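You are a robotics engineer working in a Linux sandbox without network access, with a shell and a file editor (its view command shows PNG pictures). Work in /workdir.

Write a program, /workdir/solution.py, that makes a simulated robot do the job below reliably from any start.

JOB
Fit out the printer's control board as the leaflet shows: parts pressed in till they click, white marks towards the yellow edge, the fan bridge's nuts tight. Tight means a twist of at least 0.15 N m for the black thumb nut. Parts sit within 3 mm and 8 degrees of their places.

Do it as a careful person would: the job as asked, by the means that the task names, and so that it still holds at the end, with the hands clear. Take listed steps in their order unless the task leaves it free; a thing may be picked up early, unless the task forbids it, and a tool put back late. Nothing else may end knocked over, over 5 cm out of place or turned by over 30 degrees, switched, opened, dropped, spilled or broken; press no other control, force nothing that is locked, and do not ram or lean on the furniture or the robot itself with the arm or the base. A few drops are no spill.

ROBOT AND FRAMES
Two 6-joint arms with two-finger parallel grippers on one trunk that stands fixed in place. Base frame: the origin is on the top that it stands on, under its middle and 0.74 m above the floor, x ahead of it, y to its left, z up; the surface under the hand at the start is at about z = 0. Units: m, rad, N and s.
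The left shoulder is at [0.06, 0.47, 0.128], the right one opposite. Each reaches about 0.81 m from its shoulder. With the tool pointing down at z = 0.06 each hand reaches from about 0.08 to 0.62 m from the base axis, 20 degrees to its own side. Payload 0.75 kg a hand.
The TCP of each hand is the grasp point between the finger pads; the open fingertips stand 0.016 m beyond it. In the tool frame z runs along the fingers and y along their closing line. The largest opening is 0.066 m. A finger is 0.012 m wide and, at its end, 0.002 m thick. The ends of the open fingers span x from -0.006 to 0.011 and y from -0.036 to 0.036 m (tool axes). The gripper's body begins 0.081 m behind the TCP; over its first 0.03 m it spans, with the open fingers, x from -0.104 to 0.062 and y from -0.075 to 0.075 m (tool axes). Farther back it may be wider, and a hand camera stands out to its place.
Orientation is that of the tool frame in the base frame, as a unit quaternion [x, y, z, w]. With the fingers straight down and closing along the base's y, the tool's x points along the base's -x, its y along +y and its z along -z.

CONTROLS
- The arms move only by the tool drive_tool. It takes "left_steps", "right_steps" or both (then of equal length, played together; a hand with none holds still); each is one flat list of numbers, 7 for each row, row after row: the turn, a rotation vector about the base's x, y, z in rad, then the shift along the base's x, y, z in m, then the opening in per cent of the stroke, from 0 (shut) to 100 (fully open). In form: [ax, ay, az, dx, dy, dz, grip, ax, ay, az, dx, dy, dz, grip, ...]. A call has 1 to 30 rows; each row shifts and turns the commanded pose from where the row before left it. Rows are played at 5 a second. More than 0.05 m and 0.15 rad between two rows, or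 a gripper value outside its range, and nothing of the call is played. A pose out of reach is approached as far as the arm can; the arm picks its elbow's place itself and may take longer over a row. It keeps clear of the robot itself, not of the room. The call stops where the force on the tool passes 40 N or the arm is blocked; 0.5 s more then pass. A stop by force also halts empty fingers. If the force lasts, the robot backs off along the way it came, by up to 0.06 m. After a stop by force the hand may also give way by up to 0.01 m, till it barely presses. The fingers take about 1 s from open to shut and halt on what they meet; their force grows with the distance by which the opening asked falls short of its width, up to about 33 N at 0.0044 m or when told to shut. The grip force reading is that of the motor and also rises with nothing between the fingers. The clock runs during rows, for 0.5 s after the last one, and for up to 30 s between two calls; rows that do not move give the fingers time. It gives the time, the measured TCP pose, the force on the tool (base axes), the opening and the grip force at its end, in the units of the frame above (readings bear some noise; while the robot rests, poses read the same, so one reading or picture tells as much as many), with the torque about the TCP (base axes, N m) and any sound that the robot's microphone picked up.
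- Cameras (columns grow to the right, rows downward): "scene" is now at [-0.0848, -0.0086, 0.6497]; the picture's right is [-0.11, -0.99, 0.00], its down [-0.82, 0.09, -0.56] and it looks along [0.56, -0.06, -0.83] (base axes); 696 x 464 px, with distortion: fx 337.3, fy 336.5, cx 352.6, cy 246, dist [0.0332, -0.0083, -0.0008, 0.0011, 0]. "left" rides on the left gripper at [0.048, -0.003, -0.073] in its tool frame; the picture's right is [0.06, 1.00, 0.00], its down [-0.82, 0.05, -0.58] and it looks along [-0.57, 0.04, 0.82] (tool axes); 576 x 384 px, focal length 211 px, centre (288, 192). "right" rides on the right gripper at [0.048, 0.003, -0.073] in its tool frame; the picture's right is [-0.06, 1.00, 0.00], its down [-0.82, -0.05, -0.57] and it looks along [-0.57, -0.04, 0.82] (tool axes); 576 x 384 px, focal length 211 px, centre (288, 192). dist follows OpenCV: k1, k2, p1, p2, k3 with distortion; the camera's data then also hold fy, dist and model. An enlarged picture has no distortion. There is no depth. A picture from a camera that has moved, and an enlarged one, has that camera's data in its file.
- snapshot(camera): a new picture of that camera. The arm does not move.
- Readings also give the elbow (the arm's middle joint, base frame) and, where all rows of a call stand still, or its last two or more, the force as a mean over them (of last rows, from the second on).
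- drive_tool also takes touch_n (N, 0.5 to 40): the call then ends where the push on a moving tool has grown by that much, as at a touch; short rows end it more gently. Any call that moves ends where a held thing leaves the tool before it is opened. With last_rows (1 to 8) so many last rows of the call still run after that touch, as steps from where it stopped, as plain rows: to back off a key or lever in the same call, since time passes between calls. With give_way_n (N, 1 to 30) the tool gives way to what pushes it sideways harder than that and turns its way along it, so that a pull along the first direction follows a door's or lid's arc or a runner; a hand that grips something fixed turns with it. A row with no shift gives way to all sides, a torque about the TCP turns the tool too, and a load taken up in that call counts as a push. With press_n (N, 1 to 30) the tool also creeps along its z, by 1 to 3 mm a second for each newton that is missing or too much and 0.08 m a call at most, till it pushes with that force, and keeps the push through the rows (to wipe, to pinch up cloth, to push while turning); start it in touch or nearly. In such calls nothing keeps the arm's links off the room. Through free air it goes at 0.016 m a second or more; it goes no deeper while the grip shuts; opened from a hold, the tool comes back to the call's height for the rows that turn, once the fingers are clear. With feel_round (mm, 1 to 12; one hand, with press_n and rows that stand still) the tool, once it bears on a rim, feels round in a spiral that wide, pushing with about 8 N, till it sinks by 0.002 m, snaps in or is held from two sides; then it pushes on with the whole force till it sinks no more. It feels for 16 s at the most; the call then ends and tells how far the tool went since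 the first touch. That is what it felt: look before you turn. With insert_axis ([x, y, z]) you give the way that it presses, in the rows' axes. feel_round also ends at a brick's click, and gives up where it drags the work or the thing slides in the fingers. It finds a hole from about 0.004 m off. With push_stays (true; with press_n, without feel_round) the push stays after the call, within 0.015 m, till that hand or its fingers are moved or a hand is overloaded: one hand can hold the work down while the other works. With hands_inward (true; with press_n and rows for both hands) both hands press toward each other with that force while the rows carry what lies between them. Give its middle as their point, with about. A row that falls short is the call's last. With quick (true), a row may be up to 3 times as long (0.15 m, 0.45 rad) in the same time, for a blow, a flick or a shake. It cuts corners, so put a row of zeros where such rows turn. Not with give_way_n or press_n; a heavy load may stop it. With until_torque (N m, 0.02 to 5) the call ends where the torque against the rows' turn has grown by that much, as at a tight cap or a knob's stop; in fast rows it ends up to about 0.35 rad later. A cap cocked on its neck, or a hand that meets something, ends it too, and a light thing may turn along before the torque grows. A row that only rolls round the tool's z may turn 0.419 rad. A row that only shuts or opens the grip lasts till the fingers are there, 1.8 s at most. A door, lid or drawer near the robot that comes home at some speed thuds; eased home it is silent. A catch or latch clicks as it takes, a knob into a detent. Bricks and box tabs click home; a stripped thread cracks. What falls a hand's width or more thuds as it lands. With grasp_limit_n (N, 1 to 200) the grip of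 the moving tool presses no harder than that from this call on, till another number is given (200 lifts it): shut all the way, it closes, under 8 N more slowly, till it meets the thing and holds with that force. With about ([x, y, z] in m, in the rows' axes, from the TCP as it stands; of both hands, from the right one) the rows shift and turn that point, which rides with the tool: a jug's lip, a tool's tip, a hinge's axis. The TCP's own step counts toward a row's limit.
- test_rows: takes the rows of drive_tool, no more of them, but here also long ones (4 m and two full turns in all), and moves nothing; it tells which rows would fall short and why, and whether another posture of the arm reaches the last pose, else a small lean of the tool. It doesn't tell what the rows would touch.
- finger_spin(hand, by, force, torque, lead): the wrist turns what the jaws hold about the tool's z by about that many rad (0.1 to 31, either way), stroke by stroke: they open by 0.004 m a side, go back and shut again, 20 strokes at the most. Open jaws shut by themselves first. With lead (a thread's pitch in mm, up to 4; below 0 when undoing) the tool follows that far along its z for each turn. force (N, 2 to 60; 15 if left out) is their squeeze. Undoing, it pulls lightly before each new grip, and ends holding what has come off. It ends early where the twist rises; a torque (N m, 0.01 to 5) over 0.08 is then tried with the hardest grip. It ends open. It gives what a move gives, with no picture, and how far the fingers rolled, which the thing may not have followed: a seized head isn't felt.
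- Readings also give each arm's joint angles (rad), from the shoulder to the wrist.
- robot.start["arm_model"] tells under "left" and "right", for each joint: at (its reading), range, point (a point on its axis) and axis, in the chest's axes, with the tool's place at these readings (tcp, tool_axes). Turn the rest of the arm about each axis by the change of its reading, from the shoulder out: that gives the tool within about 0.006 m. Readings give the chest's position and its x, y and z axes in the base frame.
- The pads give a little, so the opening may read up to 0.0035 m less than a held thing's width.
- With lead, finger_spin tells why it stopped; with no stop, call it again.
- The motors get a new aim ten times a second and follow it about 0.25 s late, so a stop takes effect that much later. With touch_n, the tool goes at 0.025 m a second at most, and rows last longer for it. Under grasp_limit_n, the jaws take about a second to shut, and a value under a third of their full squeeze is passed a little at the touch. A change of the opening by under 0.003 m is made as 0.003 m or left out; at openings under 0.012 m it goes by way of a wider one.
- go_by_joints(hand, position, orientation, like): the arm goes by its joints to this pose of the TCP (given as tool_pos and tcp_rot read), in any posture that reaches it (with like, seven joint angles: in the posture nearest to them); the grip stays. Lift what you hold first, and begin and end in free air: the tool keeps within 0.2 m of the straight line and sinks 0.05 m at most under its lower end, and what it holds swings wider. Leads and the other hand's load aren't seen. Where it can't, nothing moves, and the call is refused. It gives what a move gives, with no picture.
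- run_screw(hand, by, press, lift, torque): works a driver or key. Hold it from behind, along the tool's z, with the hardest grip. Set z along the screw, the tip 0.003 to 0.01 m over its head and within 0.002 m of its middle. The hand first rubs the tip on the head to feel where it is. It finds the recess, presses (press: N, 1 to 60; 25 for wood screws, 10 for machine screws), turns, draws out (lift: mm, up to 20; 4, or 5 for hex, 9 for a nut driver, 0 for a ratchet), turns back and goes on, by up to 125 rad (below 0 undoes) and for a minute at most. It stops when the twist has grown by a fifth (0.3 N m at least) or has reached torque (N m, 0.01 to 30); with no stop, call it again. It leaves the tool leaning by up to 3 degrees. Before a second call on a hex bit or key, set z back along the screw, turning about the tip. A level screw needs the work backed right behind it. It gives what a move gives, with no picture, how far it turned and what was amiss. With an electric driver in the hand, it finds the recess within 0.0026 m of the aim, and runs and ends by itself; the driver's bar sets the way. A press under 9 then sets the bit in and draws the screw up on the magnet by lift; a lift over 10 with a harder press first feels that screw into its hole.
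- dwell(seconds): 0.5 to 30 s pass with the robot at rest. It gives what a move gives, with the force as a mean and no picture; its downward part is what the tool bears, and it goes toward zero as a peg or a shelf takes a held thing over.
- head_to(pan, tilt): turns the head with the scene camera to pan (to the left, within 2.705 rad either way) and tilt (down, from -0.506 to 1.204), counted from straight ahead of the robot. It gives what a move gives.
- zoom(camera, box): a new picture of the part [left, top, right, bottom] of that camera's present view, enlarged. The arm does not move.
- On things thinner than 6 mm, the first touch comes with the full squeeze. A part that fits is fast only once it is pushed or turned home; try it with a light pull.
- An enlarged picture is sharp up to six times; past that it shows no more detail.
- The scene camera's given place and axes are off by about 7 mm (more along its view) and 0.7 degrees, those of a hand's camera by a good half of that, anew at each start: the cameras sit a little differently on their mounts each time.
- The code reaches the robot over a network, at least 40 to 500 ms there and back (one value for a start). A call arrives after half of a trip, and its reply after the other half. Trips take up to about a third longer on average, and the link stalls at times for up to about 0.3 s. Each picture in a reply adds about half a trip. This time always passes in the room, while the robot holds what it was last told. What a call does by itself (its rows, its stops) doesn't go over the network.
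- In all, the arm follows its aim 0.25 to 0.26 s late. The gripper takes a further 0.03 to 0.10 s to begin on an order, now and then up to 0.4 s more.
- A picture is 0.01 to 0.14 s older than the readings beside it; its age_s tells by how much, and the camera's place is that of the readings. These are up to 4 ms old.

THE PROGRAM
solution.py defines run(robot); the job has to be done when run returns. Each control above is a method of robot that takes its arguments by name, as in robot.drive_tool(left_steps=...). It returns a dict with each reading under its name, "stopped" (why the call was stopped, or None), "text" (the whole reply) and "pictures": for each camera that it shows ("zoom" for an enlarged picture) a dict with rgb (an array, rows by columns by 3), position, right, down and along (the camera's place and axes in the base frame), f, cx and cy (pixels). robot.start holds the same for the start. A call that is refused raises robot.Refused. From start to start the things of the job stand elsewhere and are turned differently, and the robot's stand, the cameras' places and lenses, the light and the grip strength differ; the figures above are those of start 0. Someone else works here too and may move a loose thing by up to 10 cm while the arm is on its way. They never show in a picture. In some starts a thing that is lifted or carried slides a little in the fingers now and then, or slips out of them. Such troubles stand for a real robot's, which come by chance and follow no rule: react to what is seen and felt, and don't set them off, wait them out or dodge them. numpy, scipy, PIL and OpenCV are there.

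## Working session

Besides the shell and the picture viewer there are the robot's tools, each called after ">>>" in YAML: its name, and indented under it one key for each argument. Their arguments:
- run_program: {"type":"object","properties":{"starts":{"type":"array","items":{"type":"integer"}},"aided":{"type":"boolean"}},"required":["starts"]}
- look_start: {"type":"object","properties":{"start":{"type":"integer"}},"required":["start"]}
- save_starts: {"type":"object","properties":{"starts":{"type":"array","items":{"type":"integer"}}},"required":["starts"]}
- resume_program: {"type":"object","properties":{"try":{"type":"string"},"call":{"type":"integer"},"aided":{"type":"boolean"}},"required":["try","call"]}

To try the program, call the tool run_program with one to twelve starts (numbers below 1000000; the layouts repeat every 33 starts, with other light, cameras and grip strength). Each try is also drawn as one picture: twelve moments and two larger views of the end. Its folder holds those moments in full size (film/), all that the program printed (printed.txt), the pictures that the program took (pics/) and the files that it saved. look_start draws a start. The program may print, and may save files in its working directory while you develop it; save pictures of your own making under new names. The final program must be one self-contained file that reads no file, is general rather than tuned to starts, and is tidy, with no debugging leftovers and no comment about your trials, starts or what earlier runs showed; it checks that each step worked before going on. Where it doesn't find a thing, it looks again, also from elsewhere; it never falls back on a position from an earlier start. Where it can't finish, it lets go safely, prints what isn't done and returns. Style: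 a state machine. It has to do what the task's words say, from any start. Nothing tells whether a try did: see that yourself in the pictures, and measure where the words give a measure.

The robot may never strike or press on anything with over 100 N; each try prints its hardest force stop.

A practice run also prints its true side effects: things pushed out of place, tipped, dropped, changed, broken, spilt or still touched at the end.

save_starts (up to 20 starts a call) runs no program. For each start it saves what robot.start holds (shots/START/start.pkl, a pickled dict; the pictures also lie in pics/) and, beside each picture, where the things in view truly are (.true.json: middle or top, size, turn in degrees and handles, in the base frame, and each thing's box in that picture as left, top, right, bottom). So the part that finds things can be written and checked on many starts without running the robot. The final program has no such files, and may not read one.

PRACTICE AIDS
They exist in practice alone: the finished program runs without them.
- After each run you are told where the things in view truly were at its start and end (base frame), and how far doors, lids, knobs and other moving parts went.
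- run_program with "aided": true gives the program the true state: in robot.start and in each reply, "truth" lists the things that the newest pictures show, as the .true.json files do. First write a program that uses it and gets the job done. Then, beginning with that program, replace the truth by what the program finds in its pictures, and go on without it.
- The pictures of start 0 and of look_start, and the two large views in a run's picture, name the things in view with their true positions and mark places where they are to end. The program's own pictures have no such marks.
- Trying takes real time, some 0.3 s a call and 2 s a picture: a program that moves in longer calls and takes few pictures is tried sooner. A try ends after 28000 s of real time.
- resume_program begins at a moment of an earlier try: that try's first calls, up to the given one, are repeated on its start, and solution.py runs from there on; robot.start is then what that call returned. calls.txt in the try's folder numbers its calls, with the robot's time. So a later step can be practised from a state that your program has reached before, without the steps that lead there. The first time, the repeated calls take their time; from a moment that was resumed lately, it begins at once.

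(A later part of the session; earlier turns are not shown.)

>>> run_program:
  starts: [200,201,202,203,204,205,206,207]

```text
start 200: the program ran to its end; ended at 2079 s after 1246 calls; force stops 0; side effects: none; picture: runs/046_start200/film.png
truly, at the start (base frame, m): fan bridge middle [0.447, 0.279, 0.016], turned -92.0 degrees; blue driver module middle [0.317, 0.177, 0.016], turned -147.0 degrees; blue driver module middle [0.298, 0.131, 0.016], turned 3.0 degrees; gold driver module middle [0.36, 0.24, 0.02], turned -90.0 degrees; gold driver module middle [0.339, 0.297, 0.016], turned -44.0 degrees; red driver module middle [0.294, 0.239, 0.016], turned 87.0 degrees; processor module middle [0.36, 0.348, 0.015], turned 102.0 degrees; wireless module middle [0.3, 0.363, 0.015], turned 42.0 degrees; plug-in relay middle [0.229, 0.365, 0.016], turned 83.0 degrees; plug-in relay middle [0.109, 0.226, 0.008], turned 176.0 degrees; red fuse middle [0.337, -0.451, 0.003], turned -105.0 degrees; blue fuse middle [0.333, -0.326, 0.011], turned -152.0 degrees; yellow fuse middle [0.122, -0.226, 0.003], turned 161.0 degrees; green terminal block middle [0.091, -0.163, 0.007], turned -84.0 degrees; green terminal block middle [0.271, -0.2, 0.015], turned 33.0 degrees; orange terminal block middle [0.215, -0.227, 0.015], turned -75.0 degrees
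truly, at the end (base frame, m): fan bridge middle [0.378, 0.003, 0.103], turned 91.0 degrees; blue driver module middle [0.377, 0.034, 0.076], turned -88.0 degrees; blue driver module middle [0.376, 0.067, 0.076], turned -89.0 degrees; gold driver module middle [0.378, -0.029, 0.076], turned -89.0 degrees; gold driver module middle [0.378, 0.002, 0.076], turned -89.0 degrees; red driver module middle [0.379, -0.061, 0.076], turned -89.0 degrees; processor module middle [0.333, 0.05, 0.071], turned -89.0 degrees; wireless module middle [0.334, -0.001, 0.071], turned -89.0 degrees; plug-in relay middle [0.335, -0.043, 0.08], turned -89.0 degrees; plug-in relay middle [0.336, -0.079, 0.08], turned 91.0 degrees; red fuse middle [0.288, 0.09, 0.074], turned 91.0 degrees; blue fuse middle [0.288, 0.068, 0.074], turned 90.0 degrees; yellow fuse middle [0.289, 0.047, 0.074], turned 91.0 degrees; green terminal block middle [0.29, 0.017, 0.075], turned -89.0 degrees; green terminal block middle [0.29, -0.012, 0.075], turned -89.0 degrees; orange terminal block middle [0.292, -0.083, 0.075], turned -88.0 degrees
put_down: the thumb nut had to be set down

start 201: the program ran to its end; ended at 2784 s after 1859 calls; force stops 1, the hardest at 40 N; side effects: none; picture: runs/046_start201/film.png
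truly, at the start (base frame, m): fan bridge middle [0.435, 0.245, 0.016], turned -90.0 degrees; blue driver module middle [0.36, 0.33, 0.02], turned -90.0 degrees; blue driver module middle [0.492, 0.291, 0.013], turned -3.0 degrees; gold driver module middle [0.319, 0.148, 0.016], turned -100.0 degrees; gold driver module middle [0.337, 0.206, 0.016], turned 99.0 degrees; red driver module middle [0.493, 0.231, 0.012], turned -11.0 degrees; processor module middle [0.316, 0.279, 0.015], turned -76.0 degrees; wireless module middle [0.3, 0.225, 0.015], turned -90.0 degrees; plug-in relay middle [0.22, 0.362, 0.016], turned -146.0 degrees; plug-in relay middle [0.175, 0.137, 0.01], turned 112.0 degrees; red fuse middle [0.108, -0.128, 0.003], turned -43.0 degrees; blue fuse middle [0.202, -0.221, 0.011], turned -170.0 degrees; yellow fuse middle [0.367, -0.349, 0.011], turned -118.0 degrees; green terminal block middle [0.196, -0.429, 0.007], turned -121.0 degrees; green terminal block middle [0.113, -0.188, 0.007], turned 88.0 degrees; orange terminal block middle [0.205, -0.36, 0.015], turned -163.0 degrees
truly, at the end (base frame, m): fan bridge middle [0.375, 0.0, 0.103], turned 89.0 degrees; blue driver module middle [0.375, 0.032, 0.076], turned -91.0 degrees; processor module middle [0.332, 0.048, 0.071], turned -91.0 degrees; wireless module middle [0.331, -0.002, 0.072], turned -91.0 degrees; plug-in relay middle [0.33, -0.043, 0.08], turned -91.0 degrees; plug-in relay middle [0.329, -0.081, 0.08], turned -91.0 degrees; red fuse middle [0.288, 0.091, 0.074], turned -91.0 degrees; blue fuse middle [0.288, 0.069, 0.074], turned -91.0 degrees; yellow fuse middle [0.288, 0.047, 0.074], turned 89.0 degrees; green terminal block middle [0.287, -0.012, 0.075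], turned -91.0 degrees; green terminal block middle [0.287, 0.017, 0.075], turned -91.0 degrees; orange terminal block middle [0.286, -0.046, 0.075], turned -91.0 degrees; orange terminal block middle [0.286, -0.083, 0.075], turned -91.0 degrees; firmware dongle middle [0.332, 0.093, 0.084], turned -92.0 degrees; black thumb nut middle [0.377, 0.095, 0.108], turned 76.0 degrees; black thumb nut middle [0.373, -0.095, 0.108], turned 144.0 degrees
insert: the relay does not go in
check: the relay does not sit home
insert: the relay does not go in
insert: the relay does not go in
put_down: the relay had to be set down
pick: the yellow fuse is not where it was
insert: the green terminal block does not go in
put_down: the thumb nut had to be set down
start_nut: stopped in row 2 (left hand): the force on the tool passed its limit at 40 N (the readings are from after the stop); the commanded pose is now the measured one
put_down: the thumb nut had to be set down

start 202: the program ran to its end; ended at 2154 s after 1484 calls; force stops 0; side effects: none; picture: runs/046_start202/film.png
truly, at the start (base frame, m): fan bridge middle [0.415, 0.232, 0.016], turned -86.0 degrees; blue driver module middle [0.339, 0.095, 0.016], turned 20.0 degrees; blue driver module middle [0.36, 0.235, 0.02], turned -90.0 degrees; gold driver module middle [0.6, 0.199, 0.012], turned 78.0 degrees; gold driver module middle [0.484, 0.233, 0.015], turned -13.0 degrees; red driver module middle [0.301, 0.137, 0.016], turned 113.0 degrees; processor module middle [0.484, 0.29, 0.015], turned -121.0 degrees; wireless module middle [0.338, 0.201, 0.015], turned 97.0 degrees; plug-in relay middle [0.192, 0.334, 0.012], turned -97.0 degrees; plug-in relay middle [0.197, 0.204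, 0.016], turned 142.0 degrees; red fuse middle [0.355, -0.334, 0.011], turned 26.0 degrees; blue fuse middle [0.215, -0.339, 0.011], turned 143.0 degrees; yellow fuse middle [0.203, -0.301, 0.011], turned 112.0 degrees; green terminal block middle [0.354, -0.428, 0.01], turned 135.0 degrees; green terminal block middle [0.098, -0.259, 0.007], turned 7.0 degrees; orange terminal block middle [0.287, -0.226, 0.015], turned -62.0 degrees
truly, at the end (base frame, m): fan bridge middle [0.37, -0.053, 0.103], turned -93.0 degrees; processor module middle [0.329, -0.002, 0.071], turned -92.0 degrees; wireless module middle [0.327, -0.054, 0.071], turned -93.0 degrees; plug-in relay middle [0.324, -0.094, 0.08], turned -93.0 degrees; plug-in relay middle [0.323, -0.131, 0.08], turned -93.0 degrees; red fuse middle [0.287, 0.041, 0.074], turned -93.0 degrees; blue fuse middle [0.286, 0.02, 0.074], turned 88.0 degrees; green terminal block middle [0.282, -0.061, 0.075], turned -92.0 degrees; green terminal block middle [0.284, -0.032, 0.075], turned -93.0 degrees; orange terminal block middle [0.281, -0.095, 0.075], turned -93.0 degrees; orange terminal block middle [0.279, -0.132, 0.075], turned -93.0 degrees; firmware dongle middle [0.331, 0.041, 0.084], turned 87.0 degrees; black thumb nut middle [0.376, 0.042, 0.108], turned 86.0 degrees; black thumb nut middle [0.366, -0.148, 0.108], turned 149.0 degrees; yellow cloth middle [0.309, -0.681, 0.021], its own corners [[0.252, -0.745, 0.001], [0.227, -0.678, 0.001], [0.382, -0.69, 0.001], [0.358, -0.795, 0.002]], 24% lying open; printed cone middle [0.66, 0.53, 0.035], turned -90.0 degrees
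check: the wireless module does not sit home
hand_over: the other hand does not see the blue fuse
hand_over: the other hand does not see the blue fuse

start 203: the program ran to its end; ended at 2329 s after 1455 calls; force stops 0; side effects: none; picture: runs/046_start203/film.png
truly, at the start (base frame, m): fan bridge middle [0.45, 0.409, 0.016], turned 5.0 degrees; blue driver module middle [0.482, 0.285, 0.016], turned -176.0 degrees; blue driver module middle [0.341, 0.323, 0.016], turned 84.0 degrees; gold driver module middle [0.342, 0.281, 0.016], turned 91.0 degrees; gold driver module middle [0.478, 0.34, 0.016], turned 48.0 degrees; red driver module middle [0.312, 0.441, 0.011], turned 79.0 degrees; processor module middle [0.3, 0.355, 0.015], turned -90.0 degrees; wireless module middle [0.3, 0.275, 0.015], turned -90.0 degrees; plug-in relay middle [0.214, 0.467, 0.008], turned 83.0 degrees; plug-in relay middle [0.199, 0.222, 0.016], turned 177.0 degrees; red fuse middle [0.188, -0.079, 0.008], turned -175.0 degrees; blue fuse middle [0.167, -0.248, 0.003], turned 58.0 degrees; yellow fuse middle [0.219, -0.265, 0.011], turned -5.0 degrees; green terminal block middle [0.274, -0.31, 0.015], turned 15.0 degrees; green terminal block middle [0.203, -0.142, 0.015], turned -118.0 degrees; orange terminal block middle [0.358, -0.385, 0.007], turned -160.0 degrees
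truly, at the end (base frame, m): fan bridge middle [0.376, 0.051, 0.103], turned 89.0 degrees; blue driver module middle [0.378, 0.082, 0.076], turned -91.0 degrees; gold driver module middle [0.377, 0.05, 0.076], turned -91.0 degrees; gold driver module middle [0.376, 0.018, 0.076], turned -91.0 degrees; red driver module middle [0.375, -0.014, 0.076], turned -91.0 degrees; processor module middle [0.334, 0.1, 0.071], turned -91.0 degrees; wireless module middle [0.333, 0.048, 0.072], turned -91.0 degrees; plug-in relay middle [0.331, -0.03, 0.08], turned 89.0 degrees; plug-in relay middle [0.332, 0.007, 0.08], turned -91.0 degrees; red fuse middle [0.291, 0.142, 0.074], turned 90.0 degrees; blue fuse middle [0.29, 0.12, 0.074], turned 89.0 degrees; yellow fuse middle [0.289, 0.098, 0.074], turned 89.0 degrees; green terminal block middle [0.289, 0.039, 0.075], turned -91.0 degrees; green terminal block middle [0.289, 0.068, 0.075], turned -91.0 degrees; orange terminal block middle [0.287, -0.032, 0.075], turned -92.0 degrees; orange terminal block middle [0.288, 0.005, 0.075], turned -91.0 degrees
pick: a fingertip meets something on its way to the stick
pick: the stick was missed
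put_down: the stick had to be set down
pick: the stick cannot be taken as it seems to lie
put_down: the thumb nut had to be set down

start 204: the program ran to its end; ended at 2047 s after 1388 calls; force stops 0; side effects: none; picture: runs/046_start204/film.png
truly, at the start (base frame, m): fan bridge middle [0.41, 0.293, 0.016], turned 92.0 degrees; blue driver module middle [0.503, 0.275, 0.011], turned -7.0 degrees; blue driver module middle [0.343, 0.189, 0.016], turned -154.0 degrees; gold driver module middle [0.349, 0.362, 0.016], turned -77.0 degrees; gold driver module middle [0.499, 0.324, 0.008], turned -72.0 degrees; red driver module middle [0.295, 0.148, 0.016], turned 73.0 degrees; processor module middle [0.302, 0.362, 0.015], turned -76.0 degrees; wireless module middle [0.304, 0.274, 0.015], turned -75.0 degrees; plug-in relay middle [0.227, 0.36, 0.016], turned -156.0 degrees; plug-in relay middle [0.222, 0.145, 0.016], turned -52.0 degrees; red fuse middle [0.235, -0.391, 0.003], turned -70.0 degrees; blue fuse middle [0.154, -0.221, 0.003], turned 48.0 degrees; yellow fuse middle [0.295, -0.124, 0.011], turned 170.0 degrees; green terminal block middle [0.179, -0.368, 0.007], turned 132.0 degrees; green terminal block middle [0.178, -0.137, 0.007], turned 156.0 degrees; orange terminal block middle [0.331, -0.431, 0.007], turned 28.0 degrees
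truly, at the end (base frame, m): fan bridge middle [0.38, -0.002, 0.103], turned -91.0 degrees; processor module middle [0.337, 0.047, 0.071], turned -91.0 degrees; wireless module middle [0.337, -0.004, 0.071], turned -91.0 degrees; plug-in relay middle [0.335, -0.083, 0.08], turned -91.0 degrees; plug-in relay middle [0.336, -0.046, 0.08], turned 89.0 degrees; red fuse middle [0.294, 0.089, 0.074], turned 88.0 degrees; blue fuse middle [0.293, 0.067, 0.074], turned 88.0 degrees; yellow fuse middle [0.293, 0.045, 0.074], turned 89.0 degrees; green terminal block middle [0.292, -0.014, 0.075], turned -91.0 degrees; green terminal block middle [0.293, 0.015, 0.075], turned -90.0 degrees; orange terminal block middle [0.292, -0.048, 0.075], turned -91.0 degrees; orange terminal block middle [0.291, -0.085, 0.075], turned -91.0 degrees; firmware dongle middle [0.338, 0.09, 0.084], turned 89.0 degrees; black thumb nut middle [0.382, 0.093, 0.108], turned 78.0 degrees; black thumb nut middle [0.379, -0.097, 0.108], turned 51.0 degrees; yellow cloth middle [0.309, -0.631, 0.021], its own corners [[0.252, -0.695, 0.001], [0.227, -0.628, 0.001], [0.382, -0.64, 0.001], [0.358, -0.745, 0.002]], 24% lying open
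check: the gold driver does not sit home
pick: the wireless module is not where it was
hand_over: the thumb nut is not as it was

start 205: the program ran to its end; ended at 2225 s after 1270 calls; force stops 1, the hardest at 40 N; side effects: none; picture: runs/046_start205/film.png
truly, at the start (base frame, m): fan bridge middle [0.435, 0.245, 0.016], turned -90.0 degrees; blue driver module middle [0.316, 0.282, 0.016], turned -13.0 degrees; blue driver module middle [0.318, 0.162, 0.016], turned -153.0 degrees; gold driver module middle [0.305, 0.345, 0.016], turned 147.0 degrees; gold driver module middle [0.379, 0.225, 0.016], turned 99.0 degrees; red driver module middle [0.366, 0.388, 0.011], turned 78.0 degrees; processor module middle [0.363, 0.291, 0.015], turned -18.0 degrees; wireless module middle [0.3, 0.225, 0.015], turned -90.0 degrees; plug-in relay middle [0.223, 0.389, 0.011], turned -36.0 degrees; plug-in relay middle [0.217, 0.212, 0.016], turned -85.0 degrees; red fuse middle [0.256, -0.429, 0.003], turned 133.0 degrees; blue fuse middle [0.335, -0.277, 0.011], turned 153.0 degrees; yellow fuse middle [0.277, -0.244, 0.011], turned 86.0 degrees; green terminal block middle [0.168, -0.265, 0.007], turned -128.0 degrees; green terminal block middle [0.204, -0.139, 0.015], turned -62.0 degrees; orange terminal block middle [0.347, -0.355, 0.015], turned 114.0 degrees
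truly, at the end (base frame, m): fan bridge middle [0.375, 0.002, 0.103], turned 89.0 degrees; processor module middle [0.332, 0.05, 0.071], turned -90.0 degrees; wireless module middle [0.332, -0.001, 0.071], turned -90.0 degrees; plug-in relay middle [0.331, -0.079, 0.08], turned 90.0 degrees; plug-in relay middle [0.331, -0.042, 0.08], turned 89.0 degrees; red fuse middle [0.289, 0.092, 0.074], turned 90.0 degrees; blue fuse middle [0.288, 0.07, 0.074], turned -91.0 degrees; yellow fuse middle [0.288, 0.048, 0.074], turned -91.0 degrees; green terminal block middle [0.288, -0.011, 0.075], turned -91.0 degrees; green terminal block middle [0.288, 0.018, 0.075], turned -91.0 degrees; orange terminal block middle [0.287, -0.082, 0.075], turned -90.0 degrees; orange terminal block middle [0.287, -0.045, 0.075], turned -91.0 degrees; firmware dongle middle [0.333, 0.094, 0.084], turned 90.0 degrees; black thumb nut middle [0.377, 0.096, 0.108], turned -95.0 degrees; black thumb nut middle [0.375, -0.094, 0.108], turned 98.0 degrees; yellow cloth middle [0.31, -0.631, 0.021], its own corners [[0.252, -0.695, 0.001], [0.227, -0.628, 0.001], [0.382, -0.64, 0.001], [0.358, -0.745, 0.002]], 24% lying open
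put_down: the thumb nut had to be set down
start_nut: stopped in row 2 (left hand): the force on the tool passed its limit at 40 N (the readings are from after the stop); the commanded pose is now the measured one
put_down: the thumb nut had to be set down

start 206: the program ran to its end; ended at 2242 s after 1220 calls; force stops 0; side effects: none; picture: runs/046_start206/film.png
truly, at the start (base frame, m): fan bridge middle [0.435, 0.245, 0.016], turned -90.0 degrees; blue driver module middle [0.335, 0.136, 0.016], turned -168.0 degrees; blue driver module middle [0.427, 0.382, 0.011], turned 98.0 degrees; gold driver module middle [0.302, 0.381, 0.011], turned 90.0 degrees; gold driver module middle [0.307, 0.176, 0.016], turned -178.0 degrees; red driver module middle [0.303, 0.219, 0.016], turned 159.0 degrees; processor module middle [0.359, 0.21, 0.015], turned -141.0 degrees; wireless module middle [0.351, 0.381, 0.009], turned -169.0 degrees; plug-in relay middle [0.138, 0.324, 0.008], turned -159.0 degrees; plug-in relay middle [0.142, 0.157, 0.008], turned -95.0 degrees; red fuse middle [0.307, -0.134, 0.011], turned -6.0 degrees; blue fuse middle [0.135, -0.299, 0.003], turned -21.0 degrees; yellow fuse middle [0.182, -0.274, 0.003], turned 118.0 degrees; green terminal block middle [0.364, -0.269, 0.015], turned -75.0 degrees; green terminal block middle [0.209, -0.385, 0.008], turned -130.0 degrees; orange terminal block middle [0.084, -0.206, 0.007], turned 135.0 degrees
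truly, at the end (base frame, m): fan bridge middle [0.378, 0.001, 0.103], turned 90.0 degrees; blue driver module middle [0.378, 0.065, 0.076], turned -90.0 degrees; gold driver module middle [0.378, 0.001, 0.076], turned -90.0 degrees; processor module middle [0.335, 0.049, 0.071], turned -90.0 degrees; wireless module middle [0.335, -0.003, 0.072], turned -90.0 degrees; plug-in relay middle [0.334, -0.08, 0.08], turned 90.0 degrees; plug-in relay middle [0.334, -0.043, 0.08], turned 90.0 degrees; red fuse middle [0.29, 0.091, 0.074], turned -90.0 degrees; blue fuse middle [0.29, 0.069, 0.074], turned 90.0 degrees; yellow fuse middle [0.29, 0.047, 0.074], turned 90.0 degrees; green terminal block middle [0.291, 0.017, 0.075], turned -90.0 degrees; green terminal block middle [0.291, -0.012, 0.075], turned -89.0 degrees; orange terminal block middle [0.291, -0.046, 0.075], turned -90.0 degrees; orange terminal block middle [0.291, -0.083, 0.075], turned -90.0 degrees; firmware dongle middle [0.334, 0.093, 0.084], turned 90.0 degrees; black thumb nut middle [0.378, 0.096, 0.108], turned 82.0 degrees
pick: the blue driver is not where it was

start 207: the program ran to its end; ended at 2470 s after 1518 calls; force stops 0; side effects: none; picture: runs/046_start207/film.png
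truly, at the start (base frame, m): fan bridge middle [0.435, 0.245, 0.016], turned -90.0 degrees; blue driver module middle [0.36, 0.33, 0.02], turned -90.0 degrees; blue driver module middle [0.358, 0.236, 0.016], turned -6.0 degrees; gold driver module middle [0.426, 0.386, 0.012], turned 6.0 degrees; gold driver module middle [0.326, 0.193, 0.016], turned 126.0 degrees; red driver module middle [0.345, 0.138, 0.016], turned -22.0 degrees; processor module middle [0.3, 0.305, 0.015], turned -90.0 degrees; wireless module middle [0.5, 0.252, 0.012], turned -176.0 degrees; plug-in relay middle [0.271, 0.392, 0.011], turned 87.0 degrees; plug-in relay middle [0.118, 0.146, 0.008], turned -33.0 degrees; red fuse middle [0.321, -0.41, 0.003], turned -15.0 degrees; blue fuse middle [0.225, -0.324, 0.011], turned -115.0 degrees; yellow fuse middle [0.102, -0.303, 0.003], turned -47.0 degrees; green terminal block middle [0.136, -0.142, 0.007], turned 162.0 degrees; green terminal block middle [0.31, -0.459, 0.007], turned -64.0 degrees; orange terminal block middle [0.341, -0.171, 0.015], turned -110.0 degrees
truly, at the end (base frame, m): fan bridge middle [0.378, 0.009, 0.103], turned 93.0 degrees; processor module middle [0.332, 0.054, 0.071], turned -87.0 degrees; wireless module middle [0.335, 0.003, 0.071], turned -87.0 degrees; plug-in relay middle [0.337, -0.038, 0.08], turned -87.0 degrees; plug-in relay middle [0.339, -0.075, 0.08], turned 93.0 degrees; red fuse middle [0.285, 0.093, 0.074], turned 93.0 degrees; blue fuse middle [0.286, 0.071, 0.074], turned 93.0 degrees; yellow fuse middle [0.288, 0.049, 0.074], turned 92.0 degrees; green terminal block middle [0.291, -0.009, 0.075], turned -87.0 degrees; green terminal block middle [0.29, 0.019, 0.075], turned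 -87.0 degrees; orange terminal block middle [0.293, -0.043, 0.075], turned -87.0 degrees; orange terminal block middle [0.295, -0.08, 0.075], turned -86.0 degrees; firmware dongle middle [0.329, 0.098, 0.084], turned -86.0 degrees; black thumb nut middle [0.373, 0.103, 0.108], turned 121.0 degrees; black thumb nut middle [0.384, -0.086, 0.108], turned 118.0 degrees; yellow cloth middle [0.309, -0.631, 0.021], its own corners [[0.252, -0.695, 0.001], [0.227, -0.628, 0.001], [0.382, -0.64, 0.001], [0.358, -0.745, 0.002]], 24% lying open
pick: the wireless module is not as it was
pick: a fingertip meets something on its way to the relay
pick: a fingertip meets something on its way to the relay
pick: a fingertip meets something on its way to the relay
pick: the relay is not where it was
pick: the thumb nut is not as it was
put_down: the thumb nut had to be set down
start_nut: the nut does not find its stud
```

```bash
cd /workdir; ls runs/046_start200 runs/046_start200/film
```

```text
runs/046_start200:
calls.txt
film
film.png
pics
printed.txt
solution.py

runs/046_start200/film:
00_0s.png
01_39s.png
02_113s.png
03_186s.png
04_304s.png
05_476s.png
06_725s.png
07_896s.png
08_1102s.png
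09_1359s.png
10_1764s.png
11_2079s.png
```

View /workdir/runs/046_start200/film.png

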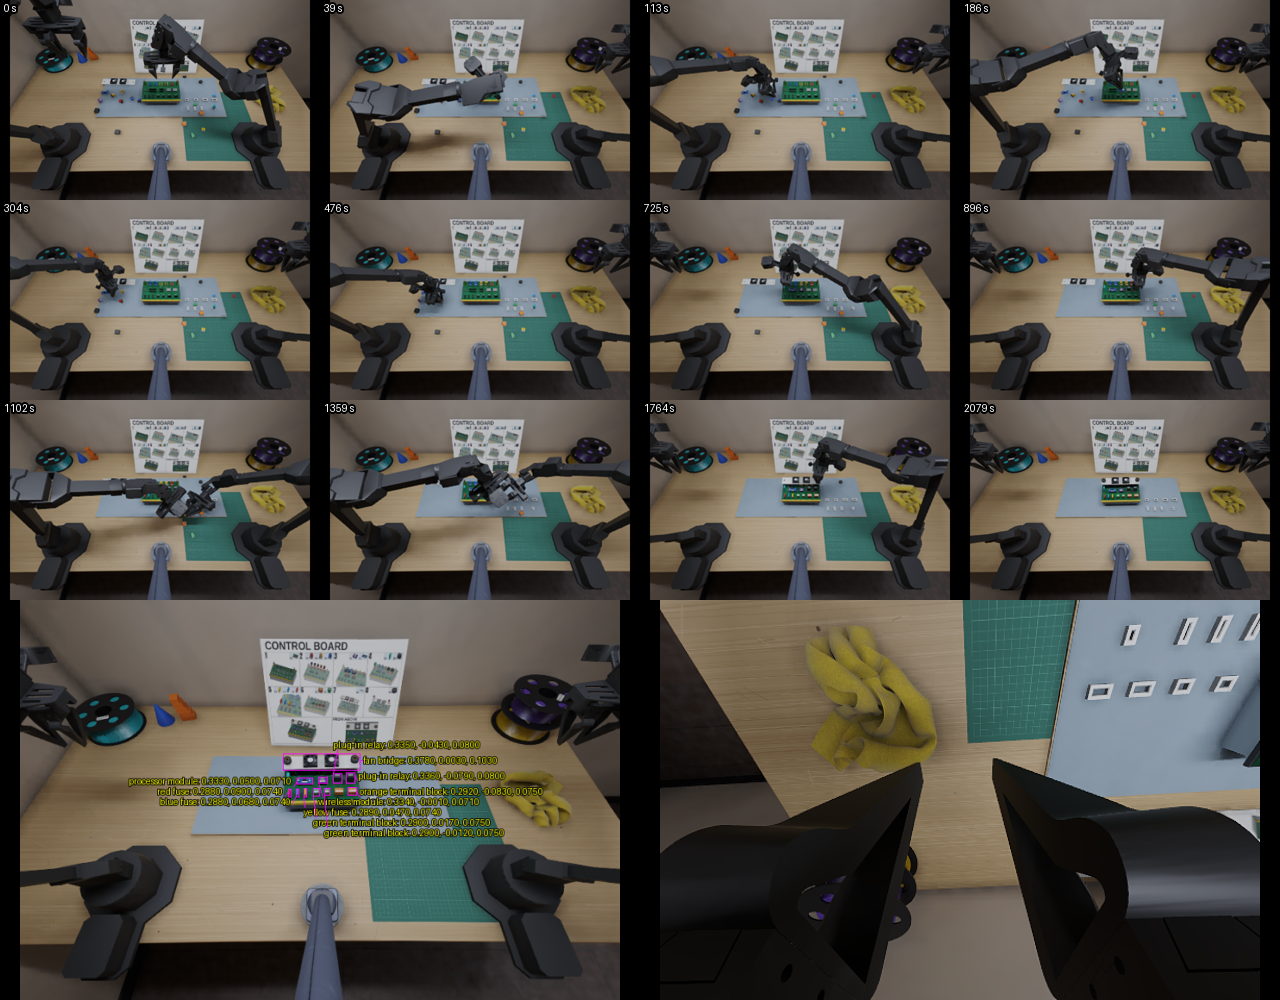

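```bash
cd /workdir && for s in 200 201 202 203 204 205 206 207; do echo $s $(ls runs/046_start$s/pics/*.png | wc -l) $(ls runs/046_start$s/pics/*.png | sort -t/ -k4 -n | tail -8 | xargs -n1 basename); done; tail -40 runs/046_start207/calls.txt | cut -c1-260
```

```text
200 270 1228_zoom.png 1234_zoom.png 1246_zoom.png 1257_zoom.png 1269_zoom.png 1285_zoom.png 1298_zoom.png 1312_zoom.png
201 457 1853_zoom.png 1859_zoom.png 1871_zoom.png 1883_zoom.png 1893_zoom.png 1903_zoom.png 1918_zoom.png 1931_zoom.png
202 320 1455_zoom.png 1461_zoom.png 1474_zoom.png 1488_zoom.png 1504_zoom.png 1516_zoom.png 1532_zoom.png 1550_zoom.png
203 303 1433_zoom.png 1439_zoom.png 1454_zoom.png 1466_zoom.png 1478_zoom.png 1491_zoom.png 1504_zoom.png 1523_zoom.png
204 290 1358_zoom.png 1364_zoom.png 1378_zoom.png 1394_zoom.png 1410_zoom.png 1422_zoom.png 1434_zoom.png 1452_zoom.png
205 275 1260_zoom.png 1261_zoom.png 1275_zoom.png 1276_zoom.png 1288_zoom.png 1301_zoom.png 1317_zoom.png 1335_zoom.png
206 279 1200_zoom.png 1206_zoom.png 1220_zoom.png 1230_zoom.png 1242_zoom.png 1252_zoom.png 1268_zoom.png 1287_zoom.png
207 421 1503_zoom.png 1509_zoom.png 1519_zoom.png 1534_zoom.png 1545_zoom.png 1556_zoom.png 1567_zoom.png 1589_zoom.png
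1479 2411.1 s drive_tool
1480 2412.2 s drive_tool
1481 2413.5 s drive_tool
1482 2414.6 s drive_tool
1483 2418.2 s drive_tool
1484 2418.4 s zoom
1485 2420.0 s drive_tool
1486 2421.1 s drive_tool
1487 2422.4 s drive_tool
1488 2423.5 s drive_tool
1489 2427.8 s drive_tool
1490 2429.0 s drive_tool
1491 2430.1 s drive_tool
1492 2431.4 s drive_tool
1493 2432.5 s drive_tool
1494 2436.0 s drive_tool
1495 2436.2 s zoom
1496 2437.8 s drive_tool
1497 2438.9 s drive_tool
1498 2440.0 s drive_tool
1499 2441.1 s drive_tool
1500 2442.2 s drive_tool
1501 2443.3 s drive_tool
1502 2444.4 s drive_tool
1503 2445.7 s drive_tool
1504 2446.8 s drive_tool
1505 2451.3 s drive_tool
1506 2452.4 s drive_tool
1507 2453.3 s drive_tool
1508 2454.4 s drive_tool
1509 2455.3 s drive_tool
1510 2456.2 s drive_tool
1511 2457.1 s drive_tool
1512 2458.0 s drive_tool
1513 2459.1 s drive_tool
1514 2460.4 s drive_tool
1515 2462.3 s drive_tool
1516 2462.5 s zoom
1517 2464.3 s drive_tool
1518 2470.1 s drive_tool
```

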